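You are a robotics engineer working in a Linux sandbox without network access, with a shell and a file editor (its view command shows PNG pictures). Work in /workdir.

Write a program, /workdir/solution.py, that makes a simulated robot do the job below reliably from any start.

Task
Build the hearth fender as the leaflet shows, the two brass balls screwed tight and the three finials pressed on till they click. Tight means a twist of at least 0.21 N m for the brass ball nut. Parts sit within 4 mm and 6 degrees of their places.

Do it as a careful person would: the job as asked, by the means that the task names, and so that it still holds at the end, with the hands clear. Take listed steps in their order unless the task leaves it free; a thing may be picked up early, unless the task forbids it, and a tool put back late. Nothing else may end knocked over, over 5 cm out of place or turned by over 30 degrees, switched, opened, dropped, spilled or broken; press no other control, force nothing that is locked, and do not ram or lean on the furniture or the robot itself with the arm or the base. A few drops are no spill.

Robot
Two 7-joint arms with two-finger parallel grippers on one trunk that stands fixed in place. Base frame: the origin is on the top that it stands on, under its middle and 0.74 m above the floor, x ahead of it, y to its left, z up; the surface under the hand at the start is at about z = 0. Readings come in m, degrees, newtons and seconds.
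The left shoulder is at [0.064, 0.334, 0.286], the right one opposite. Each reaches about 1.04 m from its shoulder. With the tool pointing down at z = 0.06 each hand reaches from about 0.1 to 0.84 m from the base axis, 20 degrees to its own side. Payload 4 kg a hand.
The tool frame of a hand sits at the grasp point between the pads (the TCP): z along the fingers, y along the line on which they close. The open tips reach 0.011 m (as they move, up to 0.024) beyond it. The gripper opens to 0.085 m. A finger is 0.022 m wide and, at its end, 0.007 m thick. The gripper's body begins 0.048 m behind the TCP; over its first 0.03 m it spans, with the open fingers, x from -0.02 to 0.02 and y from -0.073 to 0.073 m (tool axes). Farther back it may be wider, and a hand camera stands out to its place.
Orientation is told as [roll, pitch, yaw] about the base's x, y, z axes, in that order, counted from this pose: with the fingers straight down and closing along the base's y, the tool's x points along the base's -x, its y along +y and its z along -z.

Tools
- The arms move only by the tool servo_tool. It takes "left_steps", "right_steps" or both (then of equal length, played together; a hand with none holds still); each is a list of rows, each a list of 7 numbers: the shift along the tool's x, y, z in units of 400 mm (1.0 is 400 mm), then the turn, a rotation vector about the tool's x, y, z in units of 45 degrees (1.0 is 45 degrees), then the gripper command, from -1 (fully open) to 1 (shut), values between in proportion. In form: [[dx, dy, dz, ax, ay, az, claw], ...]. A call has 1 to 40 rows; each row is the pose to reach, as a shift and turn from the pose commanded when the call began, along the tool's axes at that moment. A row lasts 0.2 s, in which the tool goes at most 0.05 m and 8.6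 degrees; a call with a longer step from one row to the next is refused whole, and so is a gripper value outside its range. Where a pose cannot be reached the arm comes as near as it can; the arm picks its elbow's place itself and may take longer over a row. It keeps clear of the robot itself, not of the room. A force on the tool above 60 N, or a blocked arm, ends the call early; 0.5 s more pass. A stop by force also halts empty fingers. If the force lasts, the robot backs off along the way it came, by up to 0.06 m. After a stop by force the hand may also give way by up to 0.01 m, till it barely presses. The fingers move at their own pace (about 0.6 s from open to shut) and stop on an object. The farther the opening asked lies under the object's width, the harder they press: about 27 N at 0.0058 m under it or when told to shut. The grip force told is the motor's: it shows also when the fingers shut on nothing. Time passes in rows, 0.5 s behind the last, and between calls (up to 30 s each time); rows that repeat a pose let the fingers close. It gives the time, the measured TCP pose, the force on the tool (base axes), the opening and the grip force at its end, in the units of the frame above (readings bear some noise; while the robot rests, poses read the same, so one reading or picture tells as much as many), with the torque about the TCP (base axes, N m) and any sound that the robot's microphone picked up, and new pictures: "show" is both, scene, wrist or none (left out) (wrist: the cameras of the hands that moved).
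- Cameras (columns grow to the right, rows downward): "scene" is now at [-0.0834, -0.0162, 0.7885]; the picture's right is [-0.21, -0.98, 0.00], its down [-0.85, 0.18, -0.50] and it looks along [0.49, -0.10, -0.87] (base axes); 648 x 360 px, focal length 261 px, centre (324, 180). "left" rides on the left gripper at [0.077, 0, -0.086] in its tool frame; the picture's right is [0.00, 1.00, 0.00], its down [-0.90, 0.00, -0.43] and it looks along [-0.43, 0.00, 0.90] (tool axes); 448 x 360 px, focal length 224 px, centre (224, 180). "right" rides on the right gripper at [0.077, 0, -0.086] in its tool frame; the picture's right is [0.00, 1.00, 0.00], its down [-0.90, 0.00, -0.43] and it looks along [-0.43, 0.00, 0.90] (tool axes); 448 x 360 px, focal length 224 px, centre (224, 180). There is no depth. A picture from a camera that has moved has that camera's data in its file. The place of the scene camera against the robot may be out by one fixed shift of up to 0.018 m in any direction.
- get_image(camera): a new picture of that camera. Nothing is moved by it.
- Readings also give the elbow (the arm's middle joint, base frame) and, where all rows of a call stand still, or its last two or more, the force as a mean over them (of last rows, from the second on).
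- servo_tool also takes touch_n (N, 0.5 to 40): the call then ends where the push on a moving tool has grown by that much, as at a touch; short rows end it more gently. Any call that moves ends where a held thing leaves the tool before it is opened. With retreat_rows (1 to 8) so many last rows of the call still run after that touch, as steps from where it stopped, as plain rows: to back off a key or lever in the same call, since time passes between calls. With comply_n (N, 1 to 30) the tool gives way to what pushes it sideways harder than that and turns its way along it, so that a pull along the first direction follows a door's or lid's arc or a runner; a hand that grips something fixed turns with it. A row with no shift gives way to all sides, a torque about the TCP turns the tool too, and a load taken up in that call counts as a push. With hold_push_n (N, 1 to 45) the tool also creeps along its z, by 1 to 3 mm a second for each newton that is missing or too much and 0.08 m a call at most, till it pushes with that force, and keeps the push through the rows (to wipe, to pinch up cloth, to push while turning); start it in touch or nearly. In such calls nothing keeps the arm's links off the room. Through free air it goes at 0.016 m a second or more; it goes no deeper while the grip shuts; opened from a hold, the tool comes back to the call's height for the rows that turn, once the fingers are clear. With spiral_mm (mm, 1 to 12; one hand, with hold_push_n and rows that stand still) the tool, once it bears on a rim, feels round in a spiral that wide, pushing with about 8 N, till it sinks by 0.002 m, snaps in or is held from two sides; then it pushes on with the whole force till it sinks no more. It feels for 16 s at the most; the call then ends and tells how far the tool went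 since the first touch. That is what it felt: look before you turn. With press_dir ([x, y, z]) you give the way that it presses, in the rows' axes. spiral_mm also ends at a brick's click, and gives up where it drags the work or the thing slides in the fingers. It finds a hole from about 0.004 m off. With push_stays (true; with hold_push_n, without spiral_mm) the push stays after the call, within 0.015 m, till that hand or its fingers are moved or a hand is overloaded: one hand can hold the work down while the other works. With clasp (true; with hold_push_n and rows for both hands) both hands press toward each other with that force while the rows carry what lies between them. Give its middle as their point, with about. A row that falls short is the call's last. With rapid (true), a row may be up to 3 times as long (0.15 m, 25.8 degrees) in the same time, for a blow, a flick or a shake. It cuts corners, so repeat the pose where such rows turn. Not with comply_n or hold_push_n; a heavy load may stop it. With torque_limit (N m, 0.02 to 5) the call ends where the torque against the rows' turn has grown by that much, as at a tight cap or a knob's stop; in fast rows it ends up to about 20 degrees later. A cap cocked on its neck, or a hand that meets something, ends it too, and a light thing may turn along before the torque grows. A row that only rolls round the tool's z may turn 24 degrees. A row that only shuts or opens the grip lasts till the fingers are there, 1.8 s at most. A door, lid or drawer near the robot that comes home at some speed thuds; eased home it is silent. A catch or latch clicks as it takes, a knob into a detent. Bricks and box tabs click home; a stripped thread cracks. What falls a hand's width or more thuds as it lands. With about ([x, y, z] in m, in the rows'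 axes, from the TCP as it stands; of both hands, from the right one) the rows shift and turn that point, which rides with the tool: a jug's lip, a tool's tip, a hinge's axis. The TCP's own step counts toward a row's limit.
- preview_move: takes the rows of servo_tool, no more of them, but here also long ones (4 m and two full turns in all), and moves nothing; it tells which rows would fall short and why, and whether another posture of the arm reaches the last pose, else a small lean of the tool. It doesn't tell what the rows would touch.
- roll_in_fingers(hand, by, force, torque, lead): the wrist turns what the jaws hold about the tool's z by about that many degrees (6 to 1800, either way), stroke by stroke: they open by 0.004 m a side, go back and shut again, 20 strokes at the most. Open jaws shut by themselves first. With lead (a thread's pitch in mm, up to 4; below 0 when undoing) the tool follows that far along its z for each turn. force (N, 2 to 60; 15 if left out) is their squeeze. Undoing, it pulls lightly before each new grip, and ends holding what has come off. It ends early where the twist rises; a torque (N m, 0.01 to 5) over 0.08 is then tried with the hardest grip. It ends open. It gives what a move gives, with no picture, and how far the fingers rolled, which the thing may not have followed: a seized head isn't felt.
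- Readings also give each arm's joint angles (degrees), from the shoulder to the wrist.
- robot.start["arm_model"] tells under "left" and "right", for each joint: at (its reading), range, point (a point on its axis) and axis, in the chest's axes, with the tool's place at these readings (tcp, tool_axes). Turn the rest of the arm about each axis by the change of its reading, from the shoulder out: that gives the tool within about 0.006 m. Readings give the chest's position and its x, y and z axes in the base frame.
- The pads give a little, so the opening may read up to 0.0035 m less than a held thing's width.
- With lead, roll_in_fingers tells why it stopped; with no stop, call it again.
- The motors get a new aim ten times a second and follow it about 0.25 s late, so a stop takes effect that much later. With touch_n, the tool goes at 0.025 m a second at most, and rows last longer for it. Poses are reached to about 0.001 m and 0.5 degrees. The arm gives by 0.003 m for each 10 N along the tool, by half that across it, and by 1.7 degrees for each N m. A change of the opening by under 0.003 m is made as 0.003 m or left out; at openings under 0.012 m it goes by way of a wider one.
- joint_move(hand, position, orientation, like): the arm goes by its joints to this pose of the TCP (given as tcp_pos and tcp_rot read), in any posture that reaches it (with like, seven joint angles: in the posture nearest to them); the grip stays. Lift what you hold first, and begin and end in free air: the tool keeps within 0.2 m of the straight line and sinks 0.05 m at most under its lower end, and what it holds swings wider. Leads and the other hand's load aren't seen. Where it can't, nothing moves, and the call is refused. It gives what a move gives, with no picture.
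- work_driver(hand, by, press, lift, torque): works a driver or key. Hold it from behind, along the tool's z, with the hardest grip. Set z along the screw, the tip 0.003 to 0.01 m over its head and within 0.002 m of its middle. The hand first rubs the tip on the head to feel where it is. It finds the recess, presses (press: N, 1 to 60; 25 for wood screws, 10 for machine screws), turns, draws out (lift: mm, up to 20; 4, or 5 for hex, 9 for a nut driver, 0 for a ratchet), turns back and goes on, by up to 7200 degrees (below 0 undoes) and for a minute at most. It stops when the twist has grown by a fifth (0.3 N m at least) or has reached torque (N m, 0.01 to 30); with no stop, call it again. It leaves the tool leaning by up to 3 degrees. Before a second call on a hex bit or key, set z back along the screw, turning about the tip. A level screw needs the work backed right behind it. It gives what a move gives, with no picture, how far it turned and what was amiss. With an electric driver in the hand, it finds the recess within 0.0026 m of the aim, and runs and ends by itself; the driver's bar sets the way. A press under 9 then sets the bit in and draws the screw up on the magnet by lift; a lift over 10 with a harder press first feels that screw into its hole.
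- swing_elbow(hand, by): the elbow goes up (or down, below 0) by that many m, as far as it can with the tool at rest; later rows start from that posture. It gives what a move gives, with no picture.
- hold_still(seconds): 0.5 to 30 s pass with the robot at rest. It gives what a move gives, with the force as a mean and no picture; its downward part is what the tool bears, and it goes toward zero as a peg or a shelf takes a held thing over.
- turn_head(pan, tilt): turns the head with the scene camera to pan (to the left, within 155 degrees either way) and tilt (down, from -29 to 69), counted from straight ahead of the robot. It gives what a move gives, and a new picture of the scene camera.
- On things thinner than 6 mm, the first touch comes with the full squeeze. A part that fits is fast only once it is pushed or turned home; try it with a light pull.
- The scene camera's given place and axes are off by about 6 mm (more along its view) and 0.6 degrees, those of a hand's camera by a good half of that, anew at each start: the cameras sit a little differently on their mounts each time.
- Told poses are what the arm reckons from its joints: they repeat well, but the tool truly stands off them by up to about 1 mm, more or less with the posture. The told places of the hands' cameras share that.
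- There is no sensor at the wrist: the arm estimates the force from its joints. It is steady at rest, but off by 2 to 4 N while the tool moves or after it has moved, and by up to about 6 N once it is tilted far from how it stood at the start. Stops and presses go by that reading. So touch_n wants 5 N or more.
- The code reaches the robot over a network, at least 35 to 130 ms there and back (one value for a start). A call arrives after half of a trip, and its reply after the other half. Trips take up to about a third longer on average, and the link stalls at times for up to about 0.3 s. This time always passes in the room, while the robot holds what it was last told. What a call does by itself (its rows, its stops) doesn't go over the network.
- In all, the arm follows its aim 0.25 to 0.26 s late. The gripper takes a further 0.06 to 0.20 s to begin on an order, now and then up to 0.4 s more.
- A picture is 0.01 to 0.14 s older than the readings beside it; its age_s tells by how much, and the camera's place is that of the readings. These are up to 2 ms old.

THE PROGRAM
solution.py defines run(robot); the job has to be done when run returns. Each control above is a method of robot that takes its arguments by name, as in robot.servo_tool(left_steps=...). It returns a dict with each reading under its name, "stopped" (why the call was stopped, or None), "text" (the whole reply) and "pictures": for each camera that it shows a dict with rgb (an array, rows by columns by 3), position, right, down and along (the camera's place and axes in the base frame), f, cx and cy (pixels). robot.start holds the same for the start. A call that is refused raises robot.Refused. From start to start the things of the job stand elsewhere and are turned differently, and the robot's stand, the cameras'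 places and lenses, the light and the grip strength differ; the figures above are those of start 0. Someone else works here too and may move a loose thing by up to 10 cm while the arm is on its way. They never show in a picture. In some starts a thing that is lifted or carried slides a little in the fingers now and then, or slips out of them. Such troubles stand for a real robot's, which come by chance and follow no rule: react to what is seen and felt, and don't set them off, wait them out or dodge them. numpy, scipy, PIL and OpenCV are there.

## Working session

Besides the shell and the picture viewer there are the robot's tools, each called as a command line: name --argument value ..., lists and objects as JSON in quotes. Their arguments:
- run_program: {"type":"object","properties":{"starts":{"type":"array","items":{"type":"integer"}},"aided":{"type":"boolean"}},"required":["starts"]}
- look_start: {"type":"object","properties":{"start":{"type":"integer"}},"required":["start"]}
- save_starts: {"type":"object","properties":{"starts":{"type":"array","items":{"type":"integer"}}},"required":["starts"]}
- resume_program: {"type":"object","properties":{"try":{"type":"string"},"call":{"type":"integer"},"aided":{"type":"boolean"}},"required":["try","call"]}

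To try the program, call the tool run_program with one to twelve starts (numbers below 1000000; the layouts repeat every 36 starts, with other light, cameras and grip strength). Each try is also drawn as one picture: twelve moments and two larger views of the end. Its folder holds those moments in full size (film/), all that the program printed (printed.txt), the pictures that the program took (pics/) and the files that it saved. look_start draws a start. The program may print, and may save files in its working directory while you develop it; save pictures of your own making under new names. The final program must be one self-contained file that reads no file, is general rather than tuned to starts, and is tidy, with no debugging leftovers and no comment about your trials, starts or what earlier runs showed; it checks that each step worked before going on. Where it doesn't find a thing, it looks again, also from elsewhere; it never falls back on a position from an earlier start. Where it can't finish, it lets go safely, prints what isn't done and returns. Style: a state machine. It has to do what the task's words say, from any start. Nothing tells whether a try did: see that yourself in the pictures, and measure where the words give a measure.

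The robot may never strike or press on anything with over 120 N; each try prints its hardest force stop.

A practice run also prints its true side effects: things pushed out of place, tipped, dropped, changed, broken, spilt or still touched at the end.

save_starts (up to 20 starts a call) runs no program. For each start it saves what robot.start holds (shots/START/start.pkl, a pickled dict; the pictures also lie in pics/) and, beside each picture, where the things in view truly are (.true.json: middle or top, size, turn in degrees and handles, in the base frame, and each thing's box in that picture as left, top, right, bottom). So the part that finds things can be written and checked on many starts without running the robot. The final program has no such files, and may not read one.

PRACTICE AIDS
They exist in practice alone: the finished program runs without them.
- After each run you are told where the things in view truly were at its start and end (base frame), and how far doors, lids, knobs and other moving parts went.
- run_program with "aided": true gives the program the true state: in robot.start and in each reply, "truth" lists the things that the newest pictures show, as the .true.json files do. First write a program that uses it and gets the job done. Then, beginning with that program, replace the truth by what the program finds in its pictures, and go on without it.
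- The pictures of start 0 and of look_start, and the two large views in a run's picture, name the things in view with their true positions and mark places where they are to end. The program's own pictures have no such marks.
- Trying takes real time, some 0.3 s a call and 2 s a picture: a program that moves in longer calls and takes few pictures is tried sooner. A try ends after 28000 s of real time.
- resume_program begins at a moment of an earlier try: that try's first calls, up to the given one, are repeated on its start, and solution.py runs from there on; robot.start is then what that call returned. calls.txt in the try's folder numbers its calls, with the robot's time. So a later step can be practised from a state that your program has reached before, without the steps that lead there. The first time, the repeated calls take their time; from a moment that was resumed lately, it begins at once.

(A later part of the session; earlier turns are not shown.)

```bash
cd /workdir; cat src/f_plans.py
```

```text
# ----------------------------------------------------------------------------- plans

APPROACH, TIP_ROOM = 0.07, 1.5 * MM
FROM_ABOVE = pose(TOOL_DOWN)
BALANCE = 92 * MM       # a bar's centre of mass, over its foot


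@functools.cache
def twins(shape):
    """The turns that leave a part looking the same."""
    if shape in RAILS:
        turns = [np.eye(4), turn(EZ, 180)]
        return np.array(turns + [t @ shift(z=RAIL_THICKNESS) @ turn(EX, 180) for t in turns if shape is BRASS])
    turns = [turn(EZ, a) for a in range(0, 360, 90 if shape in BARS else 15)]
    return np.array(turns + [t @ turn(EX, 180) for t in turns if shape is RING])


def levelled(shape, at):
    """The pose of a lying part, rolled about its axis till its y axis is level."""
    if shape in RAILS or abs(at[2, 2]) > 0.97:
        return at
    return aimed(at[:3, 2], -EZ, at[:3, 3])


class Hold:
    """A way to hold a part: the point between the pads with the tool's axes, and how deep it lies in the fingers."""

    def __init__(self, frame, width, depth, cost, lever=0.0):
        self.frame, self.width, self.depth, self.cost, self.lever = frame, width * MM, depth * MM, cost, lever
        self.tool = frame @ shift(z=self.depth - tip_reach(self.width))

    def clears(self, shape):
        """Whether only the pads touch the part."""
        hand = Obstacles([Thing(hand_shape(round(self.width / MM) + 3), self.tool)])
        return hand.clearance(shape.spheres[None, :, :3], shape.spheres[:, 3])[0] > 0


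@functools.cache
def holds(shape):
    def leaning(x, z, *leans):
        return [(shift(x * MM, 0, z * MM) @ turn(EY, lean) @ FROM_ABOVE, abs(lean))
                for lean in sorted({*leans, *(-np.array(leans))})]

    some = 0, 15, 25, 35, 45, 55, 65
    if shape in BARS:
        spots = [(160, 19, 0), (166, 12, 0.2), (140, 14, 0.3), (90 if shape is POST else 115, 11, 0.5), (42, 11, 2)]
        ways = [Hold(frame, 12, depth, cost, abs(z * MM - BALANCE))
                for z, depth, cost in spots for frame, _ in leaning(0, z, *some, 75, 90, 110)]
    elif shape in RAILS:
        ways = [Hold(frame, 26 if shape is CHANNEL else 24, 6, abs(x) / 30 + lean / 20, abs(x) * MM)
                for x in (0, 15, -15, 30, -30, 48, -48) for frame, lean in leaning(x, 7, *some[:4])]
    elif shape is RING:
        ways = [Hold(turn(EX, 90) @ shift(z=RING_RADIUS) @ FROM_ABOVE, 12, depth, cost)
                for depth, cost in ((24, 0), (14, 0.4))]
        ways += [Hold(frame, 47, 8, 1) for frame, _ in leaning(0, 3, *some, 75, 90)]
    else:
        height, width, depth = (BALL_MIDDLE, 31, 10) if shape is NUT else (BUD_BELLY, 24, 8)
        ways = [Hold(frame, width, depth, 0) for frame, _ in leaning(0, height / MM, *some, 75, 90, 115, 135)]
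    return [hold for hold in ways if hold.clears(shape)]


def awkwardness(tools):
    """The cost of leaning a tool, and of tilting the line on which its fingers close."""
    lean, tilt = angle(tools[..., :3, 2], -EZ), np.abs(tools[..., 2, 1])
    return np.where((lean < 93) & (tilt < 0.75), (lean / 48) ** 2 + 5 * tilt, np.inf)


def off_the_bench(tool, width):
    """The tool, raised in the plane between its fingers where their tips would meet the bench."""
    side, up = width / 2 + 14 * MM, EZ - tool[2, 1] * tool[:3, 1]
    corners = list(itertools.product((-11 * MM, 11 * MM), (-side, side), [tip_reach(width)]))
    return shift(*up / up[2] * max(0.0, TIP_ROOM - carry(tool, corners)[:, 2].min())) @ tool


class Reach:
    """The straight stretches of an arm from free air to a part and back, with the fingers' opening."""

    def __init__(self, arm, poses, postures, opening, cost):
        self.arm, self.poses, self.postures, self.opening, self.cost = arm, poses, postures, opening, cost


class Station:
    """A pose of a part, from which it is lifted by rise or to which it is lowered, maybe from aside."""

    def __init__(self, planner, shape, at, rise, taking, aside=0.0):
        self.planner, self.shape, self.pose, self.rise, self.taking = planner, shape, at, rise, taking
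        self.aside, self.reaches = aside, {}

    def grips(self):
        """The ways to take the part here, the easiest first: (cost, hold, tool in the part's frame)."""
        found, lying = [], np.hypot(*self.pose[:2, 2])
        for hold in (h for h in holds(self.shape) if h.lever * lying < 0.052):
            tools = self.pose @ twins(self.shape) @ hold.tool
            for tool, cost in zip(tools, awkwardness(tools)):
                if cost < 4:
                    raised = off_the_bench(tool, hold.width)
                    bite = hold.depth + (raised - tool)[:3, 3] @ tool[:3, 2]
                    if bite > 2.5 * MM and raised[2, 3] - tool[2, 3] < 8 * MM:
                        cost += hold.cost + 40 * hold.lever * lying + max(0, 1 - bite / (5 * MM))
                        found.append((cost, hold, inverse(self.pose) @ raised))
        return sorted(found, key=lambda grip: grip[0])

    def reach(self, arm, tool, width):
        key = arm.side, np.round(tool[:3] * 2000).astype(int).tobytes()
        if key not in self.reaches:
            self.reaches[key] = self.solve(arm, tool, width)
        return self.reaches[key]

    def solve(self, arm, tool, width):
        """Near the end of the arm's reach the stretches are cut short."""
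        back = APPROACH if arm.chain.spans(tool @ shift(z=-APPROACH - 0.01)) else 0.03
        rise = self.rise if arm.chain.spans(shift(z=self.rise + 0.01) @ tool) else self.rise - 0.015
        top = shift(*rise * EZ + self.aside) @ tool
        poses = [tool @ shift(z=-back), tool, top][::1 if self.taking else -1]
        if not all(arm.chain.spans(p) for p in poses) or self.planner.shuns(arm, tool):
            return None
        room, need = self.planner.rooms[arm], self.planner.margin
        upward = [between(tool, top, z / rise) for z in (0, 0.012, 0.028, *np.arange(0.05, rise, 0.03))]
        backward = [tool @ shift(z=-z) for z in np.minimum((0, 0.012, 0.028, 0.048, APPROACH), back)]
        shut = room.around(hand_shape(round(width / MM)).spheres, upward).min()
        openings = []
        for k, play in enumerate(((24, 14, 8) if self.taking else (16, 8)) if shut > need else ()):
            free = min(shut, room.around(hand_shape(round(width / MM) + play).spheres, backward).min())
            if free > need:
                openings.append((0.3 * k + max(0, 1 - free / (8 * MM)), width + play * MM))
        if not openings:
            return None
        way = poses[:1] + [p for a, b in zip(poses, poses[1:]) for p in line(a, b, 0.08)]
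        postures, strain = arm.postures_along(way, room)
        if not len(postures):
            return None
        cost, opening = min(openings)
        return Reach(arm, poses, postures, opening, cost + strain + (back < APPROACH or rise < self.rise))

    def can_take(self):
        return any(self.reach(arm, self.pose @ grip, hold.width)
                   for _, hold, grip in self.grips for arm in self.planner.arms)

    def leaving(self, arm, grip, width, limit=np.inf):
        """The best reach that leaves the part here, held with this tool pose in its frame: (cost, reach, twin)."""
        tools, best = self.pose @ twins(self.shape) @ grip, None
        costs = awkwardness(tools)
        for k in np.argsort(costs):
            if not costs[k] < limit:
                break
            reach = self.reach(arm, tools[k], width)
            if reach and costs[k] + reach.cost < limit:
                best = costs[k] + reach.cost, reach, twins(self.shape)[k]
                limit = best[0] - 0.1
        return best


class Move:
    """A part's way from where it lies to a goal, which is a slot of the fender or a place to regrip it."""

    def __init__(self, part, hold, grip, pick, start, goal, slot, cost):
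        self.part, self.hold, self.grip, self.pick, self.arm = part, hold, grip, pick, pick.arm
        self.start, self.goal, self.slot, self.cost, self.tries = start, goal, slot, cost, 0

    @property
    def is_held(self):
        return -5 * MM < self.arm.gap - self.hold.width < 6 * MM

    @property
    def entry(self):
        """So high over its goal the part meets what it goes into or onto."""
        in_rack = self.part.shape in BARS and self.goal[2, 2] > 0.9
        return self.slot.entry if self.slot else (RACK_TOP - RACK_FLOOR) * in_rack


class Planner:
    """Plans the moves of one part, with a margin around the hand. It avoids the reaches that have failed."""

    def __init__(self, scene, arms, part, failed, margin=3 * MM):
        self.scene, self.arms, self.part, self.failed, self.margin = scene, arms, part, failed, margin
        self.others = scene.without(part)
        self.rooms = {arm: Room(arm, self.others, scene, berth=BERTH if margin > MM else BERTH / 2) for arm in arms}

    def shuns(self, arm, tool):
        return any(other is arm and np.less(apart(tool, at), (0.01, 8)).all() for other, at in self.failed)

    def station(self, at, taking):
        """A pose on the bench, in the bar block or on the fender."""
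        shape, base = self.part.shape, self.scene.base
        rise = 0.07 if shape in BARS and at[2, 2] > 0.9 else 0.055
        if (np.abs(carry(inverse(base.pose) @ at, shape.middle)[:2]) < (0.145, 0.016)).all():
            rise = max(rise, PIN_TOP + 0.03 - carry(at, shape.vertices)[:, 2].min())
        return Station(self, shape, levelled(shape, at), rise, taking)

    def start(self):
        """Where the part is taken. A lying bar with no room over it is taken aslant, and rolls to suit the pads."""
        level = self.station(self.part.pose, True)
        rolls = (0, 15, -15, 25, -25) if level.shape in BARS and level.pose[2, 2] < 0.5 and self.margin < MM else ()
        stations = (Station(self, level.shape, level.pose @ turn(EZ, roll), level.rise, True) for roll in rolls)
        return next(filter(Station.can_take, stations), level)

    def seat(self, slot):
        return Station(self, slot.shape, self.scene.seat(slot), slot.rise, False)

    @staticmethod
    def suits(slot, hold):
        """Nuts are turned about the tool's axis, rails must hang level, and rings go in only when held by their faces."""
        if slot.shape is NUT:
            return hold.frame[2, 2] < -0.999
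        if slot.shape in RAILS:
            return hold.lever < 0.035
        return slot.shape is not RING or hold.width < 0.02

    def transfer(self, start, end, slot=None, limit=9.0):
        """The best move between two stations."""
        grips = [(cost + awkwardness(end.pose @ twins(end.shape) @ grip).min(), cost, hold, grip)
                 for cost, hold, grip in start.grips if slot is None or self.suits(slot, hold)]
        best = None
        for least, cost, hold, grip in sorted(grips, key=lambda g: g[0]):
            if least + 0.8 > limit:
                break
            for arm in self.arms:
                pick = start.reach(arm, start.pose @ grip, hold.width)
                put = pick and end.leaving(arm, grip, hold.width, limit - cost - pick.cost)
                if put:
                    limit = cost + pick.cost + put[0]
                    best = Move(self.part, hold, grip, pick, start.pose, end.pose, slot, limit)
        return best

    def free_spots(self):
        """Roomy places on the bench that lie well for both arms, or for one of them."""
        grid = np.stack(np.meshgrid(np.arange(0.1, 0.8, 0.025), np.arange(-0.7, 0.7, 0.025), 0.0), -1).reshape(-1, 3)
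        grid = grid[self.scene.bench.contains(grid, 0.08)]
        stalks = grid[:, None] + np.outer((0.015, 0.06, 0.12), EZ)
        free = np.minimum(Obstacles(self.others + [MAST]).clearance(stalks, np.zeros(3), 0.1),
                          self.scene.clutter.clearance(stalks, np.zeros(3), 0.1))
        stretch = [np.abs(np.linalg.norm((grid - arm.chain.shoulder)[:, :2], axis=1) - 0.47) for arm in self.arms]
        costs, spots = [np.where(free > 0.04, s - 2 * free, np.inf) for s in (np.max(stretch, 0), *stretch)], []
        for cost in costs * 4:
            if np.isfinite(cost.min()):
                spots.append(grid[cost.argmin()])
                for other in costs:
                    other[np.linalg.norm(grid - spots[-1], axis=1) < 0.07] = np.inf
        return spots

    def resting_places(self, any_way=False):
        """Groups of poses in which the part can be set down."""
        shape = self.part.shape
        if shape in BARS:
            holes = [Thing(shape, rack.pose @ shift(x * MM, 0, RACK_FLOOR))
                     for rack in self.scene.of(RACK) for x in RACK_PLACES]
            yield [hole.pose for hole in holes if not blockers(hole, 0.07, self.scene.loose(), self.part)]
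        steady = [rest for rest in rests(shape) if (shape not in BARS or rest[2, 2] < 0.5)]
        room = self.rooms[self.arms[0]]
        for spot in self.free_spots():
            poses = [shift(*spot) @ turn(EZ, yaw) @ rest for rest in steady[:2 if shape is FINIAL or any_way else 1]
                     for yaw in range(0, 360, 30 if abs(rest[2, 2]) < 0.9 or shape in RAILS else 360)]
            lifted = [shift(z=0.02) @ at for at in poses]
            yield [at for at, free in zip(poses, room.around(shape.spheres, lifted))
                   if free > 0.015 and self.scene.bench.contains(carry(at, shape.vertices), 0.04).all()]

    def tipping(self, hold):
        """A bench pose to which the upright bar in the fingers can be tipped over its foot, and the reach for it."""
        arm, shape, pivot = self.arms[0], self.part.shape, inverse(hold.tool) @ hold.frame
        swivelled = max((pivot @ turn(EY, degrees) @ inverse(pivot) @ arm.load.pose for degrees in (90, -90)),
                        key=lambda load: load[2, 2])
        length = np.linalg.norm((arm.load.pose - pivot)[:3, 3])
        for at in (p for places in self.resting_places() for p in places if p[2, 2] < 0.5):
            over = shift(z=hold.depth) @ levelled(shape, at)        # the finger tips stand out under the bar
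            station = Station(self, shape, over, length + 0.02, False, -length * at[:3, 2])
            found = station.leaving(arm, inverse(swivelled), hold.width, 5)
            if found:
                return at, found[1]
        return None, None

    def direct(self, slot):
        return self.transfer(self.start, self.seat(slot), slot)

    def by_regrip(self, slot):
        """The first of two moves, between which the part is set down. Without a slot, a move out of the way."""
        seat, best, limit = slot and self.seat(slot), None, 16.0
        for places in self.resting_places(any_way=not slot) if self.start.can_take() else ():
            for at in (p for p in places if not np.less(apart(p, self.part.pose), (0.06, 20 if slot else 200)).all()):
                second = seat and self.transfer(self.station(at, True), seat, slot, min(7.0, limit - 2))
                rest = second.cost if second else 0
                first = (second or not slot) and self.transfer(self.start, self.station(at, False), None, limit - rest)
                if first:
                    best, limit = first, first.cost + rest
            if best:
                break
        return best

    def ways_out(self):
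        """The ways in which the part can slide, those that end with most room first: (azimuth, shift)."""
        part, room, found = self.part, self.rooms[self.arms[0]], []
        centres, radii = carry(part.pose, part.shape.spheres[:, :3]), part.shape.spheres[:, 3]
        for azimuth in range(0, 360, 15):
            slide = (0.045 + ((part.middle - centres) @ heading(azimuth)).max()) * heading(azimuth)
            stations = centres + np.linspace(0, 1, 12)[:, None, None] * slide
            free = np.min([solids.clearance(stations, radii)
                           for solids in (room.things, room.body, room.column, self.scene.clutter)], 0)
            if free.min() > min(free[0], 0) - 2 * MM and self.scene.bench.contains(part.middle + slide, 0.06):
                found.append((-free[-1], azimuth, slide))
        return [(azimuth, slide) for _, azimuth, slide in sorted(found)]

    def behind(self, azimuth):
        """Tool poses with the shut finger tips just behind the part, the easiest for a push first."""
        way, side, hand, tools = heading(azimuth), heading(azimuth + 90), hand_shape(0).spheres, []
        corners = carry(self.part.pose, self.part.shape.vertices)
        axes = [-EZ] + [slope * heading(k) - EZ for slope in (0.45, 1, 1.7) for k in range(0, 360, 45)]
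        for share, axis, x in itertools.product((0.2, 0.55), axes, (side, -side, way, -way)):
            tips = carry(aimed(axis, x), list(itertools.product((-11 * MM, 11 * MM), (-7 * MM, 7 * MM), [tip_reach(0)])))
            tools.append(aimed(axis, x, ((corners @ way).min() - (tips @ way).max() - 4 * MM) * way
                               + (self.part.middle - tips.mean(0)) @ side * side
                               + (corners[:, 2].min() + share * np.ptp(corners[:, 2]) - tips[:, 2].min()) * EZ))
        for solids, need in ((Obstacles([self.part]), 0), (self.rooms[self.arms[0]].things, self.margin)):
            centres = carry(np.reshape(tools, (-1, 4, 4)), hand[:, :3])
            tools = list(itertools.compress(tools, solids.clearance(centres, hand[:, 3], MM) > need))
        return tools

    def shove(self):
        """A reach with shut fingers that pushes the part out of a corner; their grip on it may lead it aslant."""
        behind = functools.cache(self.behind)
        for (azimuth, slide), slant, arm in itertools.product(self.ways_out(), (0, 15, -15, 30, -30), self.arms):
            for tool in behind((azimuth + slant) % 360):
                poses = [tool @ shift(z=-0.05), tool, shift(*slide) @ tool, shift(*slide) @ tool @ shift(z=-0.05)]
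                way = poses[:1] + [p for a, b in zip(poses, poses[1:]) for p in line(a, b, 0.017)]
                if (all(map(arm.chain.spans, poses)) and not self.shuns(arm, tool)
                        and self.rooms[arm].around(hand_shape(0).spheres, way).min() > self.margin):
                    postures, cost = arm.postures_along(way[::3] + way[-1:], self.rooms[arm])
                    if len(postures):
                        return Reach(arm, poses, postures, 0, cost)
        return None


def blockers(thing, rise, loose, itself):
    """The loose parts that a thing would meet on its way straight up."""
    way = np.array([shift(z=z) @ thing.pose for z in np.arange(0.01, rise, 0.008)])
    spheres = thing.shape.spheres
    return [other for other in loose if other is not itself
            and Obstacles([other]).clearance(carry(way, spheres[:, :3]), spheres[:, 3]).min() < -3 * MM]


def viewpoints(arm, room, target, distance, taken, steep, across, best_dip):
    """Postures from which the hand's camera sees a point, the best first; they differ from the camera poses taken.

    With steep, the distance is the camera's height, and it looks straight down or else aslant along across.
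    """
    options = []
    for azimuth, dip in itertools.product(range(0, 360, 30), (90, 72, 55, 108, 125) if steep else (80, 60, 45, 110)):
        cos, sin = np.cos(np.radians(dip)), np.sin(np.radians(dip))
        view, down = cos * heading(azimuth) - sin * EZ, sin * heading(azimuth) + cos * EZ
        camera = aimed(view, np.cross(down, view), target - view * distance / (sin if steep else 1)) @ turn(EX, -14)
        tool = camera @ inverse(CAMERA_MOUNT)
        if not arm.chain.spans(tool) or room.around(arm.spheres()[0], [tool])[0] < 0.025:
            continue
        postures, cost = arm.postures_along([tool], room)
        if len(postures):
            cost += 0.4 * np.abs(postures[0] - arm.q).max()
            if steep:
                cost += abs(90 - dip) / 15 if across is None else 12 * max(0, 0.48 - abs(view @ across))
            else:
                cost += abs(dip - best_dip) / 40 + 4 * room.screens(camera[:3, 3], target - 0.03 * view)
            for other in taken:
                cost += 3 * max(0, 1 - angle(view, target - other[:3, 3]) / 45)
                cost += 2 * max(0, 1 - apart(camera, other)[1] / 100)
            options.append((cost, len(options), postures[0]))
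    return [(cost, q) for cost, _, q in sorted(options)]
```

```bash
cd /workdir; cat src/e_arm.py; cat src/d_scene.py
```

```text
# ----------------------------------------------------------------------------- arms

TOOL_DOWN = np.diag([-1.0, 1.0, -1.0])
CAMERA_MOUNT = pose(np.column_stack([EY, unit((-0.9027, 0, -0.4302)), unit((-0.4302, 0, 0.9027))]),
                    (0.077, 0, -0.086))
HOVERING, PARKED = np.radians([[0, -6, 0, 58, 0, 110, 0], [-20, -20, -22, 60, 0, 60, 0]])
LINK_RADIUS, ELBOW_RADIUS = 0.058, 0.068
BERTH = 0.02                                    # around the robot's own parts
WIDE, NARROW, TIGHT = 0.038, 0.018, 0.005       # margins on the way
# Ways round a thing: the tool goes up, toward the shoulder and aside, and the first joint swings the elbow round.
DETOURS = [(0.07, 0, 0, 0), (0.15, 0, 0, 0), (0.26, 0, 0, 0), (0.08, 0.08, 0, 0), (0.2, 0.15, 0, 0), (0.12, -0.12, 0, 0),
           (0.07, 0, 0.1, 0), (0.07, 0, -0.1, 0), (0.1, 0, 0, 0.8), (0.1, 0, 0, -0.8)]


class Room:
    """What a moving arm has to keep clear of; the other arm counts as parked unless its posture is given."""

    def __init__(self, arm, things, scene=None, other_posture=PARKED, berth=BERTH):
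        self.things, self.scene = Obstacles([*things, MAST, *(scene.bench.walls if scene else ())]), scene
        self.body, self.berth = Obstacles([HEAD] + arm.other.body(other_posture)), berth
        self.column, self.mast = Obstacles(arm.body(arm.q)[:1]), Obstacles([MAST])

    def clearance(self, centres, radii, of_links=False):
        free = np.minimum(self.things.clearance(centres, radii), (centres[..., 2] - radii).min(1) + 3 * MM)
        for body in (self.body, self.mast if of_links else self.column):
            free = np.minimum(free, body.clearance(centres, radii, 0.04 + self.berth) - self.berth)
        return np.minimum(free, self.scene.clutter.clearance(centres, radii)) if self.scene else free

    def screens(self, eye, point):
        return (any(solids.hides(eye, point[None]).any() for solids in (self.things, self.body, self.column))
                or self.scene.clutter.clearance(np.linspace(point, eye, 20)[None], 0.008)[0] < 0)

    def around(self, spheres, poses):
        return self.clearance(carry(np.array(poses), spheres[:, :3]), spheres[:, 3])


class Arm:
    """One arm: its readings, its plans in joint space and its moves."""

    def __init__(self, link, side):
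        self.link, self.side, self.other = link, side, None
        start = link.reply
        self.chain = Chain(start["arm_model"][side],
                           pose(np.array(start["chest axes"]).T, start["chest position"]))
        self.camera = Camera()
        self.opening = FULL_GAP
        self.load = None            # the thing in the fingers, with its pose in the tool frame
        self.trail = []             # the postures by way of which it has lately come

    def reading(self, name):
        return np.array(self.link.reply[f"{self.side}_{name}"], float)

    @property
    def tool(self):
        turned = Rotation.from_euler("xyz", self.reading("tcp_rot"), degrees=True).as_matrix()
        return pose(turned @ TOOL_DOWN, self.reading("tcp_pos"))

    @property
    def q(self):
        return np.radians(self.reading("joint angles"))

    @property
    def gap(self):
        return float(np.clip(self.reading("finger_gap"), 0, FULL_GAP))

    @property
    def held(self):
        return Thing(self.load.shape, self.tool @ self.load.pose)

    def body(self, q):
        """Column, upper arm, forearm and hand in a posture."""
        tools, points, _ = self.chain.forward(q[None])
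        shoulder, elbow, wrist = points[0, [1, 3, 5]] / MM
        links = [strut(self.chain.shoulder / MM * (1, 1, 0), self.chain.shoulder / MM + 50 * EZ, 50)]
        links += [strut(a - 45 * unit(b - a), b + 45 * unit(b - a), LINK_RADIUS / MM)
                  for a, b in ((shoulder, elbow), (elbow, wrist))]
        return ([Thing(Shape("link", None, [link]), np.eye(4)) for link in links]
                + [Thing(hand_shape(round(FULL_GAP / MM)), tools[0])])

    def in_own_picture(self):
        solids = hand_shape(round(self.gap / MM)).solids
        return self.body(self.q)[:3] + [Thing(Shape("fingers", None, solids[:2] + solids[6:]), self.tool)]

    # ---- planning

    def link_clearance(self, q, room):
        """The free room around upper arm and forearm, and between upper arm and hand."""
        tools, points, _ = self.chain.forward(q)
        shoulder, elbow, wrist = (points[:, j, None] for j in (1, 3, 5))
        shares = np.linspace(0, 1, 7)[:, None]
        upper, fore = shoulder + shares * (elbow - shoulder), elbow + shares * (wrist - elbow)
        radii = np.where(np.arange(11) == 4, ELBOW_RADIUS, LINK_RADIUS)
        free = room.clearance(np.hstack([upper[:, 2:], fore[:, 1:]]), radii, of_links=True)
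        hand = carry(tools, [(0, 0, -0.2), (0.05, 0, -0.15), (0.05, 0, -0.09), (0, 0, -0.06)])
        folded = np.linalg.norm(hand[:, :, None] - upper[:, None], axis=-1).min((1, 2)) - 0.125
        return np.minimum(free, folded)

    def postures_along(self, poses, room):
        """Postures at the first pose from which the arm follows all of them, the best first; and its cost."""
        first = self.chain.postures(poses[0])
        q = first = first[first[:, 5] > 0]
        cost = np.zeros(len(q))
        for target in poses:
            if not len(q):
                break
            moved, reached = self.chain.follow(q, target, 3)
            slack, free = np.degrees(self.chain.slack(moved)), self.link_clearance(moved, room)
            good = reached & (slack > 4) & (free > 0.012) & (np.abs(moved - q).max(1) < 0.6)
            strain = np.maximum(0, 1 - slack / 20) + np.maximum(0, 1 - free / 0.04)
            first, q, cost = first[good], moved[good], np.maximum(cost, strain)[good]
        if not len(q):
            return q, np.inf
        elbow = self.chain.forward(q)[1][:, 3] - self.chain.shoulder
        cost = cost + 2.5 * (0.42 - elbow[:, 2]) + 0.25 * np.abs(first[:, [2, 4]]).sum(1)
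        cost = cost + 0.1 * np.abs(first - self.q).max(1)
        return first[np.argsort(cost)], cost.min()

    def spheres(self):
        """The hand and its load, each as spheres in the tool frame."""
        groups = [hand_shape(round(self.gap / MM)).spheres]
        if self.load:
            load = self.load.shape.spheres
            groups.append(np.column_stack([carry(self.load.pose, load[:, :3]), load[:, 3]]))
        return groups

    def waypoints(self, goal):
        """The present posture, the goal, and postures by way of which one may be reached from the other."""
        nodes = [self.q, goal, HOVERING, (self.q + goal) / 2, *self.trail]
        for q in (nodes[0], nodes[1], nodes[3]):
            tool = self.chain.forward(q[None])[0][0]
            inward = unit((self.chain.shoulder - tool[:3, 3]) * (1, 1, 0))
            for rise, pull, aside, swing in DETOURS:
                target = shift(*(rise * EZ + pull * inward + aside * np.cross(inward, EZ))) @ tool
                raised, reached = self.chain.follow(q[None] + swing * np.eye(7)[0], target, 7)
                if reached[0] and self.chain.slack(raised)[0] > 0.03:
                    nodes.append(raised[0])
            nodes += [np.array([q[0], lean, 0, 0.9, *q[4:]]) for lean in (0, 0.3)]
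        for swing in (-0.7, 0.7):
            nodes += [np.array([swing, *HOVERING[1:6], roll]) for roll in (self.q[6], goal[6])]
        return np.array(nodes)

    def route(self, goal, room, margin):
        """Postures on the way to the goal, with free straight moves in joint space between them."""
        groups = self.spheres()
        margins = np.array([0.55 * margin, margin, max(margin, 0.028)][:1 + len(groups)])

        def clearance(q):
            poses = self.chain.forward(q)[0]
            return np.column_stack([self.link_clearance(q, room), *(room.around(group, poses) for group in groups)])

        nodes = self.waypoints(goal)
        tools, free = self.chain.forward(nodes)[0], clearance(nodes)

        def is_free(a, b):
            span = np.abs(nodes[b] - nodes[a]).max()
            length = max(span * 0.35, np.linalg.norm(tools[b, :3, 3] - tools[a, :3, 3]))
            shares = np.linspace(0, 1, int(length / 0.02) + 3)[1:-1, None]
            widening = 5 * margins * length
            need = np.minimum(free[a] + widening * shares, free[b] + widening * (1 - shares))
            need, way = np.minimum(need - MM, margins), nodes[a] + shares * (nodes[b] - nodes[a])
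            return all((clearance(way[k::3]) >= need[k::3]).all() for k in range(min(3, len(way))))

        usable = [k for k in range(1, len(nodes)) if k == 1 or (free[k] > margins).all()]
        tipping = angle(tools[:, None, 2, :3], tools[:2, 2, :3]).min(1) / 15 * bool(self.load)
        effort = np.abs(nodes[:, None] - nodes).max(-1) + 0.3 + tipping
        queue, done = [(0.0, 0.0, (0,))], set()
        while queue:
            _, spent, way = heapq.heappop(queue)
            last = way[-1]
            if last in done or (len(way) > 1 and not is_free(way[-2], last)):
                continue
            if last == 1:
                return nodes[list(way[1:])]
            done.add(last)
            for k in usable:
                total = spent + effort[last, k]
                heapq.heappush(queue, (total + (k != 1) * effort[k, 1], total, way + (k,)))
        return None

    # ---- moving

    def travel(self, postures, room, margins=(WIDE, NARROW)):
        """Go to one of these postures, in short legs where it is narrow. Tells whether there was a way."""
        for goal, margin in itertools.product(postures[:8], margins):
            way = self.route(goal, room, margin)
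            if way is not None:
                self.trail = [*self.trail, self.q, *way][-8:]
                if all(self.jump(q, 75 if margin == WIDE else 22) for q in way):
                    return True
        return False

    def jump(self, goal, leg, halvings=5):
        """Move by the joints, at most so many degrees at a time, so that the robot takes the straight way."""
        span = np.degrees(np.abs(goal - self.q))
        if span.max() < 0.3:
            return True
        if span[:6].max() < leg:
            tool = self.chain.forward(goal[None])[0][0]
            angles = Rotation.from_matrix(tool[:3, :3] @ TOOL_DOWN).as_euler("xyz", degrees=True)
            with contextlib.suppress(self.link.refused):
                reply = self.link.call("joint_move", hand=self.side, position=tool[:3, 3].tolist(),
                                       orientation=angles.tolist(), like=np.degrees(goal).tolist())
                if reply["stopped"]:
                    raise Setback(f"the {self.side} arm was stopped on its way: {reply['stopped']}")
                return apart(self.tool, tool)[0] < 0.01
        return (halvings > 0 and span.max() > 10
                and self.jump((self.q + goal) / 2, leg, halvings - 1) and self.jump(goal, leg, halvings - 1))

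    def rows(self, poses):
        here, claw = inverse(self.tool), float(np.clip(1 - 2 * self.opening / FULL_GAP, -1, 1))
        steps = [here @ target for target in poses]
        return {self.side + "_steps": [[*(s[:3, 3] / 0.4).tolist(), *(rotvec(s[:3, :3]) / (np.pi / 4)).tolist(), claw]
                                       for s in steps]}

    def play(self, poses, **options):
        return self.link.call("servo_tool", **self.rows(poses), **options)

    def glide(self, target, step=0.02, rest=0, **options):
        """Move the tool on a straight line and stay there for some rows. Tells whether nothing stopped it."""
        poses = line(self.tool, target, step) + [target] * rest
        return not any(self.play(poses[k:k + 40], **options)["stopped"] for k in range(0, len(poses), 40))

    def rub(self, force, shifts, **options):
        """Push straight down with a force, and shift the tool sideways by each of some vectors meanwhile."""
        here = self.tool
        self.play([shift(*way[:2]) @ here for way in shifts], hold_push_n=force, press_dir=(-here[2, :3]).tolist(), **options)

    def press(self, force, rows=5, **options):
        self.rub(force, np.zeros((rows, 3)), **options)

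    def ease(self):
        """Take back a push, which would drive the hand down once the fingers open."""
        if self.reading("contact_force")[2] > 7:
            self.press(3, 3)

    def can_glide(self, *targets):
        """Whether the robot itself finds these poses in reach, one after the other."""
        reply = self.link.ask("preview_move", **self.rows(targets))
        return "fall short" not in reply["text"]

    def set_fingers(self, opening):
        self.opening = float(np.clip(opening, 0, FULL_GAP))
        if abs(self.gap - self.opening) > 2 * MM:
            self.play([self.tool] * 2)


class Link:
    """The robot's controls, with the newest readings and what was heard."""

    def __init__(self, robot):
        self.robot, self.refused, self.reply = robot, robot.Refused, robot.start
        self.sounds = ""

    def ask(self, control, **arguments):
        return getattr(self.robot, control)(**arguments)

    def call(self, control, **arguments):
        self.reply = self.ask(control, **arguments)
        self.sounds += " ".join(row for row in self.reply["text"].splitlines() if row.startswith("heard"))
        return self.reply
# ----------------------------------------------------------------------------- the fender and the scene

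PIN_TOP = SOCKET_FLOOR + BAR_LENGTH
CHANNEL_SEAT, BRASS_SEAT = SOCKET_FLOOR + COLLAR, SOCKET_FLOOR + SHOULDER


class Slot:
    """The place of one part in the fender."""

    def __init__(self, step, shape, x, z, lowest=0.0):
        self.step, self.shape, self.part = step, shape, None
        self.at = shift(x * MM, 0, z) @ turn(EX, 90 * (shape is RING))
        self.entry = (BASE_TOP if shape in BARS else PIN_TOP) - z + lowest     # over its seat, it meets the fender here
        self.rise = PIN_TOP - z + lowest + 0.03                                # and is well clear of all of it here


def fender_slots():
    """The steps of the leaflet."""
    top = BRASS_SEAT + RAIL_THICKNESS
    return ([Slot(2, POST, x, SOCKET_FLOOR) for x in (-120, 120)]
            + [Slot(3, KNUCKLED if x == 0 else TWISTED, x, SOCKET_FLOOR) for x in (0, -60, 60)]
            + [Slot(4, CHANNEL, 0, CHANNEL_SEAT)]
            + [Slot(5, RING, x, CHANNEL_SEAT + RAIL_THICKNESS + RING_RADIUS, RING_RADIUS) for x in (-30, 30, -90, 90)]
            + [Slot(6, BRASS, 0, BRASS_SEAT)]
            + [Slot(7, NUT, x, top) for x in (-120, 120)]
            + [Slot(8, FINIAL, x, top) for x in (0, -60, 60)])


class Scene:
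    """What is known to be where. A part in the fingers is not among its things."""

    def __init__(self, bench):
        self.bench, self.things, self.clutter = bench, [], Clutter()
        self.slots, self.phantoms = fender_slots(), []

    def of(self, *shapes):
        return [thing for thing in self.things if thing.shape in shapes]

    def without(self, *things):
        return [thing for thing in self.things if thing not in things]

    @property
    def base(self):
        return self.of(BASE)[0]

    @property
    def mounted(self):
        return [slot.part for slot in self.slots if slot.part]

    @property
    def has_leaflet(self):
        """Whether the leaflet that stands by the base is known; another job's stands farther off."""
        return any(np.linalg.norm(leaflet.middle - self.base.middle) < 0.5 for leaflet in self.of(LEAFLET))

    @property
    def next_slots(self):
        """The open slots of the leaflet's first unfinished step."""
        open_slots = [slot for slot in self.slots if slot.part is None]
        return [slot for slot in open_slots if slot.step == open_slots[0].step]

    def loose(self, *shapes):
        return [thing for thing in self.of(*(shapes or PARTS)) if thing not in self.mounted]

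    def missing(self, shape):
        return {**FIXTURES, **PARTS}[shape] - len(self.of(shape))

    def seat(self, slot):
        return self.base.pose @ slot.at

    def is_on(self, part, slot):
        """Whether a part has been left on its way down into a slot."""
        seated = Thing(slot.shape, self.seat(slot))
        way = part.middle - seated.middle
        return (part.shape is slot.shape and np.hypot(*way[:2]) < 7 * MM and way[2] > -5 * MM
                and min(apart(seated.pose @ twin, part.pose)[1] for twin in twins(part.shape)) < 12)

    def put_fender(self, at):
        """Set the base flat on the bench at this pose, with all that is built on it."""
        self.base.pose = aimed(EZ, at[:3, 0], at[:3, 3] * (1, 1, 0))
        for slot in self.slots:
            if slot.part:
                slot.part.pose = self.seat(slot)

    def mount(self, slot, part):
        slot.part, part.pose = part, self.seat(slot)
        self.things.append(part)

    def dismiss(self, thing):
        """Forget a thing that has turned out not to be there, and be slow to believe in it again."""
        self.things.remove(thing)
        self.phantoms.append(thing)

    def doubt(self, thing):
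        """Another job's hardware lies beyond the bar block; the bench's edge or a close look may speak against a thing."""
        doubt = 0.4 * sum(p.shape is thing.shape and np.linalg.norm(p.middle - thing.middle) < 0.012
                          for p in self.phantoms)
        doubt += 0.3 * (not self.bench.contains(thing.middle, 0.04))
        doubt += 0.3 * (thing.shape in PARTS and np.hypot(*thing.middle[:2]) > 1.0)
        if thing.shape in ROUND and self.of(RACK):
            way = (self.of(RACK)[0].middle - self.base.middle) * (1, 1, 0)
            doubt += 0.25 * ((thing.middle - self.base.middle) @ way > way @ way)
        return doubt

    def search(self, shapes, pictures, low=(-0.15, -0.95), high=(1.15, 0.9), least=SURE):
        """Add what the pictures show of the missing things of these shapes."""
        for shape in shapes:
            if self.missing(shape):
                field = Field(shape.tone, pictures, self.things, self.bench, low, high)
                self.things += discover(shape, self.missing(shape), field, pictures, self.things, self.doubt,
                                        least if shape in PARTS else SURE / 2)

    def search_leaflets(self, pictures):
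        """Find the leaflets, and by them the wall."""
        others, found = self.without(*self.of(LEAFLET)), []
        fits = [*self.of(LEAFLET), *leaflets_along(self.bench.walls, pictures, others)]
        for fit in sorted(fits, key=lambda fit: -fit.score):
            if fit.score > 0.48 and all(np.linalg.norm(fit.middle - other.middle) > 0.42 for other in found):
                found.append(fit)
        self.things = others + found
        if found:
            self.bench.keep_wall_behind(found[0])

    def search_slots(self, pictures):
        """Add the missing parts that have been left in or over their slots."""
        for slot in self.next_slots:
            if self.missing(slot.shape):
                trials = [Thing(slot.shape, shift(z=z) @ self.seat(slot)) for z in np.arange(0, slot.entry + 0.01, 0.008)]
                views = best_views(trials[0], pictures, 4)
                part = max(trials, key=lambda trial: np.subtract(*likeness(trial, views, self.things)))
                if examine(part, views, self.things) > SURE and not overlaps(part, self.loose()):
                    self.things.append(part)

    def read_rack(self, pictures):
        """Tell anew which bars stand in the block, if the pictures show that."""
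        for rack in self.of(RACK):
            views = side_views(rack, pictures)
            if views:
                self.things = [thing for thing in self.things if not self.stands_in_rack(thing)]
                self.things += bars_in_rack(rack, {kind: self.missing(kind) for kind in BARS}, views, self.things)

    def stands_in_rack(self, thing):
        return thing.shape in BARS and thing.pose[2, 2] > 0.95 and any(
            rack.shape.distance(carry(inverse(rack.pose), thing.pose[None, :3, 3]))[0] < 0 for rack in self.of(RACK))

    def in_doubt(self, part):
        """Whether a part is poorly seen, lies on something or lies among unknown things."""
        if self.stands_in_rack(part):
            return False
        spheres = part.shape.spheres
        crowded = self.clutter.clearance(carry(part.pose[None], spheres[:, :3]), spheres[:, 3])[0] < 0.02
        return crowded or part.score < (0.6 if part.shape in RAILS else 0.85) or nearest_rest(part)[1] > MM

    def sits(self, slot, pictures, benefit=-5):
        """Whether the pictures show a slot's part in its place."""
        trial, others = Thing(slot.shape, self.seat(slot)), self.without(slot.part)
        adjust([trial], pictures, freedom(2, 2, 2, 3, 3, 4 if slot.shape is RING else 1), 2.5 * MM, others)
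        return (np.linalg.norm(trial.middle - slot.part.middle) < 4.5 * MM
                and angle(trial.pose[:3, 2], slot.part.pose[:3, 2]) < 6
                and fills(trial, pictures, others, benefit) and kind_of(trial, pictures, others) is slot.shape)

    def review(self, pictures):
        """Fit the known things anew where the pictures show them well, and forget those that are gone."""
        standing = [thing for thing in self.things if self.stands_in_rack(thing)]
        for thing in self.without(self.base, *self.mounted, *standing, *self.of(LEAFLET)):
            views, before = best_views(thing, pictures, 4), thing.pose
            if agreement(thing, views, self.things)[1] < 1.2:
                continue
            riders = standing if thing.shape is RACK else []
            if examine(thing, views, self.things) < (SURE if thing.shape in PARTS else SURE / 2):
                self.things = self.without(thing, *riders)
                if thing.shape in PARTS and thing.score < SURE / 2:
                    self.phantoms.append(thing)
            for bar in riders:
                bar.pose = thing.pose @ inverse(before) @ bar.pose
```

```bash
cd /workdir; cat dev/rec.py dev/x_in.py dev/res.py dev/x_t1.py dev/snap.py dev/build.py dev/ed.py; ls runs | tail -30
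```

```text
"""Development wrapper: records every call, logs states and fits, saves overlays."""
import pickle,time,os,sys,traceback,gzip,json
import numpy as np, cv2
def wrap(G,robot,**opt):
    from builtins import print
    log=open('log.txt','w'); rec=open('rec.pkl','wb'); n=[0]; t0=time.time()
    def L(*a): print(*a,file=log,flush=True)
    def r3(v,k=4): return np.round(np.asarray(v,float),k).tolist()
    if opt.get('before'):
        for k,c,a,r in opt['before']: pickle.dump((c,a,r) if k else r,rec); n[0]=k
    else: pickle.dump(robot.start,rec)
    G['LOG']=L
    Link=G['Link']; ask=Link.ask; state={}
    def ask2(self,control,**k):
        n[0]+=1
        try: r=ask(self,control,**k)
        except self.refused as e:
            L('  #%d'%n[0],control,'REFUSED',str(e)[:200]); pickle.dump((control,k,str(e)),rec); raise
        pickle.dump((control,k,dict(r)),rec); rec.flush()
        if r.get('truth'): state['truth']=r['truth']
        side=k.get('hand') or k.get('camera') or ('left' if 'left_steps' in k else 'right')
        ex=' / '.join(l for l in r['text'].split('\n') if not l.startswith(('left','right','time','chest','head','picture')))
        ex=ex.replace('the force on the tool changed by as much as was asked','TOUCH').replace("; the commanded pose now lies on the row's line, as far along as the tool got",'')[:200]
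        if control=='get_image': L('  #%d pic'%n[0],side)
        elif side+'_tcp_pos' in r and control!='turn_head':
            L('  #%d'%n[0],control[:5],side[0],'t%.0f'%r['time'],r[side+'_tcp_pos'],r[side+'_tcp_rot'],'F',r[side+'_contact_force'],'g',r[side+'_finger_gap'],{a:b for a,b in k.items() if a in('touch_n','hold_push_n','spiral_mm')} or '',ex)
        elif 'fall short' in r['text']: L('  #%d'%n[0],control,ex)
        return r
    Link.ask=ask2
    Pic=G['Picture']; init=Pic.__init__
    def init2(self,*a,**k): init(self,*a,**k); self.n=n[0]
    Pic.__init__=init2
    os.makedirs('ov',exist_ok=True); cv2.setNumThreads(1); G['print']=lambda *a:L('PRINT',*a)
    import tempfile,functools
    def spill(a):
        m=np.memmap(tempfile.TemporaryFile(dir='/tmp'),a.dtype,'w+',shape=a.shape); m[:]=a; return np.asarray(m)
    def spill_all(d):
        m=spill(np.stack(list(d.values()))); return dict(zip(d,m))
    for nm,how in(('colour',spill),('tones',spill_all)):
        prop=functools.cached_property(lambda self,f=getattr(Pic,nm).func,how=how:how(f(self))); prop.__set_name__(Pic,nm); setattr(Pic,nm,prop)
    def overlay(tag,p,things,others):
        im=cv2.resize(np.uint8(255*(p.rgb/255)**0.7),None,fx=2,fy=2,interpolation=cv2.INTER_CUBIC)
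        for t in things:
            o=G['Outline'](t,p,G['Obstacles']([x for x in (*things,*others) if x is not t]))
            for (u,v),k in zip((p.project(G['carry'](t.pose,o.points))+0.5)*2-0.5,o.outer):
                cv2.circle(im,(int(u*4),int(v*4)),2,(255,0,0) if k else (0,255,0),-1,shift=2)
        cv2.imwrite('ov/%04d_%s.jpg'%(p.n,tag),im[:,:,::-1])
    def terr(t):
        c=[np.array(x['centre']) for x in state.get('truth',[]) if t.shape.name in x['name']]
        return '' if not c else 'err '+str(r3(min((t.middle-x for x in c),key=np.linalg.norm)*1000,1))
    def desc(t): return '%s %s z%s %.2f'%(t.shape.name,r3(t.middle,3),r3(t.pose[:3,2],2),t.score)
    def delta(a,b): d=G['inverse'](a)@b; return '%s %s'%(r3(d[:3,3]*1000,1),r3(np.degrees(G['rotvec'](d[:3,:3])),1))
    Job,Sight,Scene=G['Job'],G['Sight'],G['Scene']
    def snapshot(job,name):
        s=job.scene
        if s and s.things:
            pickle.dump(dict(n=n[0],name=name,things=[(t.shape.name,t.pose,t.score) for t in s.things],slots=[s.things.index(x.part) if x.part in s.things else None for x in s.slots],
                clutter=np.float32(s.clutter.points),bench=(s.bench.axes,s.bench.low,s.bench.high,len(s.bench.walls)),cams={a.side:(a.camera.error,a.camera.bench_colour()) for a in job.arms},out=[a.side for a in job.sight.out]),gzip.open('snap_%04d.pkl'%n[0],'wb',1))
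    for name in 'begin survey choose study shove approach grip lift bring put_aside align insert thread withdraw screw unscrew click set_down tip_over release verify recover look_again'.split():
        def make(name,f):
            def g(self):
                L('==',name,'cpu %.0f real %.0f'%(time.process_time(),time.time()-t0))
                state['job']=self
                if time.time()-t0>opt.get('limit',2400) or state.get('setbacks',0)>opt.get('setbacks',8): raise TimeoutError('dev limit')
                if name=='choose':
                    snapshot(self,name)
                    if opt.get('stop') and opt['stop'](self): return None
                if name=='approach': planned=self.move.part.pose
                looked=bool(self.suspects)
                try: r=f(self)
                except G['Setback'] as e: L('!! SETBACK',e); state['setbacks']=state.get('setbacks',0)+1; raise
                finally:
                    if name=='approach' and 'pic' in state:
                        t=self.move.part; p=state.pop('pic'); overlay('pre',p,[t],self.scene.things)
                        L('  pre',desc(t),'support',r3(G['support']([t],p,self.scene.things),2),'like',r3(G['likeness'](t,[p],self.scene.things),2),'moved',delta(planned,t.pose),terr(t),r3(list(G['kind_evidence'](t,[p],self.scene.without(t,*self.scene.of(G['RACK']))).values()),2) if t.shape in G['BARS'] else '')
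                if (name=='survey' or name=='look_again' and looked) and self.scene:
                    for t in self.scene.without(*self.scene.mounted): L('   ',desc(t))
                    L('    clutter',len(self.scene.clutter.points),'cams',[delta(np.eye(4),a.camera.error) for a in self.arms])
                if name=='choose' and r==self.approach:
                    m=self.move; L('  move',desc(m.part),m.arm.side,'to',('slot %d'%self.scene.slots.index(m.slot)) if m.slot else r3(m.goal[:3,3],3),'cost %.1f'%m.cost,'grip',r3(m.grip[:3,3],3),'lean %.0f'%G['angle'](m.pick.poses[1][:3,2],[0,0,-1]),'open',m.pick.opening)
                    state.pop('pic',None)
                if name=='bring' and self.put: L('  put lean %.0f cost %.1f'%(G['angle'](self.put.poses[1][:3,2],[0,0,-1]),self.put.cost))
                if name in('insert','click','screw') and self.move.arm.load: L('  height %.1f'%(self.height()*1000))
                return r
            return g
        if hasattr(Job,name): setattr(Job,name,make(name,getattr(Job,name)))
    def patch(cls,name):
        def deco(g):
            f=getattr(cls,name); setattr(cls,name,lambda self,*a,**k:g(f,self,*a,**k))
        return deco
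    @patch(Sight,'picture')
    def _(f,self,*a,**k): state['pic']=p=f(self,*a,**k); return p
    def true_off(arm):
        h=arm.held; c=[x for x in state.get('truth',[]) if h.shape.name in x['name']]
        if not c: return None,None
        x=min(c,key=lambda x:np.linalg.norm(h.middle-x['centre']))
        if np.linalg.norm(h.middle-x['centre'])>0.06: return None,None
        return arm.tool[:3,:3].T@(x['centre']-h.middle),x
    def note(arm,tag):
        e,x=true_off(arm)
        if e is not None: L('  TRUE',tag,arm.load.shape.name,'in tool',r3(e*1000,1),'tilt',x['tilt'],'believed %.0f'%G['angle'](arm.held.pose[:3,2],[0,0,1]),'gap',arm.gap)
        return e
    def keep(kind,arm,p,**more):
        s=state['job'].scene
        pickle.dump(dict(kind=kind,n=p.n,side=arm.side,tool=arm.tool,gap=arm.gap,load=arm.load and (arm.load.shape.name,arm.load.pose),truth=state.get('truth'),
            things=[(t.shape.name,t.pose) for t in s.things],slots=[s.things.index(x.part) if x.part in s.things else None for x in s.slots],q=[a.q for a in state['job'].arms],
            error=arm.camera.error,colour=arm.camera.bench_colour(),**more),cases); cases.flush()
    cases=open('cases.pkl','wb')
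    @patch(Sight,'fit_load')
    def _(f,self,arm,p):
        keep('load',arm,p); e=note(arm,'side')
        if opt.get('true_load') and e is not None and np.hypot(e[0],e[2])>0.004:
            L('  AID: load corrected'); sh=arm.load.shape; mid=G['carry'](arm.load.pose,sh.middle); ax=arm.load.pose[:3,2]
            across=np.cross([0,1,0],ax); lever=mid@ax
            if sh in G['BARS'] and abs(lever)>0.02: arm.load.pose=G['shift'](*ax*(e@ax))@G['turn']([0,1,0],np.degrees(e@across/lever))@arm.load.pose
            else: arm.load.pose=G['shift'](e[0],0,e[2])@arm.load.pose
        a=arm.load.pose; s=f(self,arm,p); h=arm.held; overlay('load',p,[h],self.scene.things)
        L('  load','mid',r3((G['carry'](arm.load.pose,h.shape.middle)-G['carry'](a,h.shape.middle))*1000,1),'rot',r3(np.degrees(G['rotvec'](arm.load.pose[:3,:3]@a[:3,:3].T)),1),terr(h)); return s
    if opt.get('true_load'):
        for nm in('lift','release','screw','click'):
            def make2(nm,f):
                def g(self):
                    arm=self.move.arm; keep('before '+nm,arm,self.sight.picture(arm)); note(arm,'before '+nm); r=f(self)
                    if nm=='lift': keep('lifted',arm,self.sight.picture(arm)); note(arm,'lifted')
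                    return r
                return g
            setattr(Job,nm,make2(nm,getattr(Job,nm)))
    @patch(Sight,'watch_fender')
    def _(f,self,arm,p,guides):
        keep('fender',arm,p); note(arm,'over'); a=self.scene.base.pose; s=f(self,arm,p,guides); others=self.scene.without(*guides)+[arm.held]; overlay('fender',p,guides+[arm.held],others)
        L('  fender',s,r3(G['support'](guides,p,others),2),delta(a,self.scene.base.pose),terr(self.scene.base)); return s
    @patch(Scene,'sits')
    def _(f,self,slot,pics,**k):
        s=f(self,slot,pics,**k); overlay('sits',pics[-1],[slot.part],self.things); keep('sits',state['job'].arms[0],pics[0],pics=[p.n for p in pics],slot=self.slots.index(slot),errors=[a.camera.error for a in state['job'].arms],colours=[a.camera.bench_colour() for a in state['job'].arms])
        L('  sits',self.slots.index(slot),s,r3(G['likeness'](slot.part,pics,self.things),2),terr(slot.part)); return s
    try: opt.get('make',Job)(robot).run()
    except TimeoutError: L('DEV LIMIT'); print('dev limit')
    except Exception:
        L(traceback.format_exc()); print(traceback.format_exc()[-400:])
    import resource
    s=state['job'].scene; print('placed',sum(x.part is not None for x in s.slots) if s else 0,'setbacks',state.get('setbacks',0),end=' ')
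    print('cpu %.0f real %.0f calls %d mem %d'%(time.process_time(),time.time()-t0,n[0],resource.getrusage(0).ru_maxrss/1024))
def run(robot):
    wrap(globals(),robot,limit=7200,setbacks=16)
"""Resume a recorded run at one of its snapshots, with the present code."""
import sys; sys.path[:0]=['/workdir/dev']
import core,rec,recs,itertools,shutil
from recs import *
def resume(robot,run,call,hook=None,**opt):
    R=Run(run,upto=12); snaps=[int(s[-8:-4]) for s in R.snaps]; s=R.snap(snaps.index(call)); bench=R.bench
    shutil.copy(R.snaps[0],'.')
    before=list(itertools.takewhile(lambda c:c[0]<=call,calls(run)))
    last=[r for _,_,_,r in before if not isinstance(r,str) and 'left_tcp_pos' in r][-1]
    class Robot:
        start={**before[0][3],**last}
        def __getattr__(s,k): return getattr(robot,k)
    def make(_):
        job=core.Job(Robot()); scene=job.sight.scene=Scene(bench)
        scene.things=[Thing(SH[a],p) for a,p,_ in s['things']]
        for t,x in zip(scene.things,s['things']): t.score=x[2]
        for slot,i in zip(scene.slots,s['slots']): slot.part=None if i is None else scene.things[i]
        scene.clutter.keep(np.float64(s['clutter'])); job.sight.calibrated=True; job.sight.sweeps=1
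        job.sight.out={a for a in job.arms if a.side in s['out']}
        for a in job.arms:
            e,c=s['cams'][a.side]; a.camera.error=e; a.camera.bench_colour=lambda c=c:c; a.opening=a.gap
        if scene.of(LEAFLET): scene.bench.keep_wall_behind(scene.of(LEAFLET)[0])
        job.begin=lambda:job.choose
        if hook: hook(job)
        return job
    rec.wrap(vars(core),robot,make=make,before=before,**opt)
def run(robot):
    import sys; sys.path.insert(0,'/workdir/dev')
    import res,core
    def hook(job):
        def insert():
            arm,move=job.move.arm,job.move; L=core.LOG
            for k,peck in enumerate([(0,0,0),(2.2,0,0),(-2.2,0,0),(0,2.2,0),(0,-2.2,0),(0,0,1),(1.5,1.5,-0.7),(0,0,-1),(-1.5,-1.5,0)]):
                arm.glide(job.over(move.entry+3*MM,peck),0.004,rest=1)
                arm.glide(job.over(-9*MM,peck),0.003,touch_n=8)
                hs=['%.1f'%(job.height()*1000)]; centre=job.over(0,peck)[:3,3]
                radii=[2,3,4,5,6,7,8]
                while radii and job.height()>3*MM:
                    h=job.height(); arm.circle(8,centre,radii[0]*MM); hs.append('r%g:%.1f'%(radii[0],job.height()*1000))
                    if job.height()>h-4*MM: radii.pop(0)
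                    else:
                        radii=[2,3,4,5,6,7,8]
                        arm.glide(job.over(job.height()))
                        arm.glide(job.over(-9*MM),0.003,touch_n=8); hs.append('d:%.1f'%(job.height()*1000))
                L('TRIAL',peck,*hs); print('TRIAL',peck,*hs)
                arm.glide(job.over(job.height()),rest=1)
                while job.height()<move.entry and move.is_held:
                    arm.glide(job.over(job.height()+0.02),0.002,comply_n=3)
                arm.glide(job.over(move.entry+10*MM),0.004,rest=1)
                if not move.is_held: print('slipped'); break
                job.look_at_load()
            return None
        job.insert=insert; job.finish=lambda:None
    res.resume(robot,'016_start68',274,hook)
"""A Job on the fake robot, restored from a snapshot."""
import os; os.environ['OPENBLAS_NUM_THREADS']='1'
import sys; sys.path[:0]=['/workdir/dev']
from recs import *
from fake import Fake
def job_at(run,k):
    R=Run(run,upto=12); s=R.snap(k); n=int(R.dir.split('start')[-1])
    job=Job(Fake(n)); scene=job.sight.scene=Scene(R.bench)
    scene.things=[Thing(SH[a],p) for a,p,_ in s['things']]
    for slot,i in zip(scene.slots,s['slots']): slot.part=None if i is None else scene.things[i]
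    scene.clutter.keep(np.float64(s['clutter'])); job.sight.calibrated=True
    if scene.of(LEAFLET): scene.bench.keep_wall_behind(scene.of(LEAFLET)[0])
    return job
import glob,sys
parts=[open(f).read().rstrip()+'\n' for f in sorted(glob.glob('/workdir/src/*.py'))]
text='\n\n'.join(parts)
open('/workdir/dev/core.py','w').write(text)
for extra in sys.argv[1:]: text+='\n\n'+open(extra).read()
open('/workdir/solution.py','w').write(text)
def sub(f,a,b):
    f='/workdir/src/'+f+'.py' if '/' not in f else f
    s=open(f).read(); assert s.count(a)==1,(f,a[:60],s.count(a)); open(f,'w').write(s.replace(a,b))
def between(f,a,b,new):
    f='/workdir/src/'+f+'.py' if '/' not in f else f
    s=open(f).read(); i=s.index(a); j=s.index(b,i+1) if b else len(s); open(f,'w').write(s[:i]+new+s[j:])
024_start219
024_start220
024_start223
024_start226
024_start227
024_start228
024_start230
024_start232
024_start234
024_start238
025_start218
025_start223
025_start226
025_start227
026_start218
026_start223
026_start226
026_start227
027_start240
027_start241
027_start242
027_start246
027_start248
027_start251
027_start252
027_start253
027_start257
027_start260
027_start269
027_start274
```

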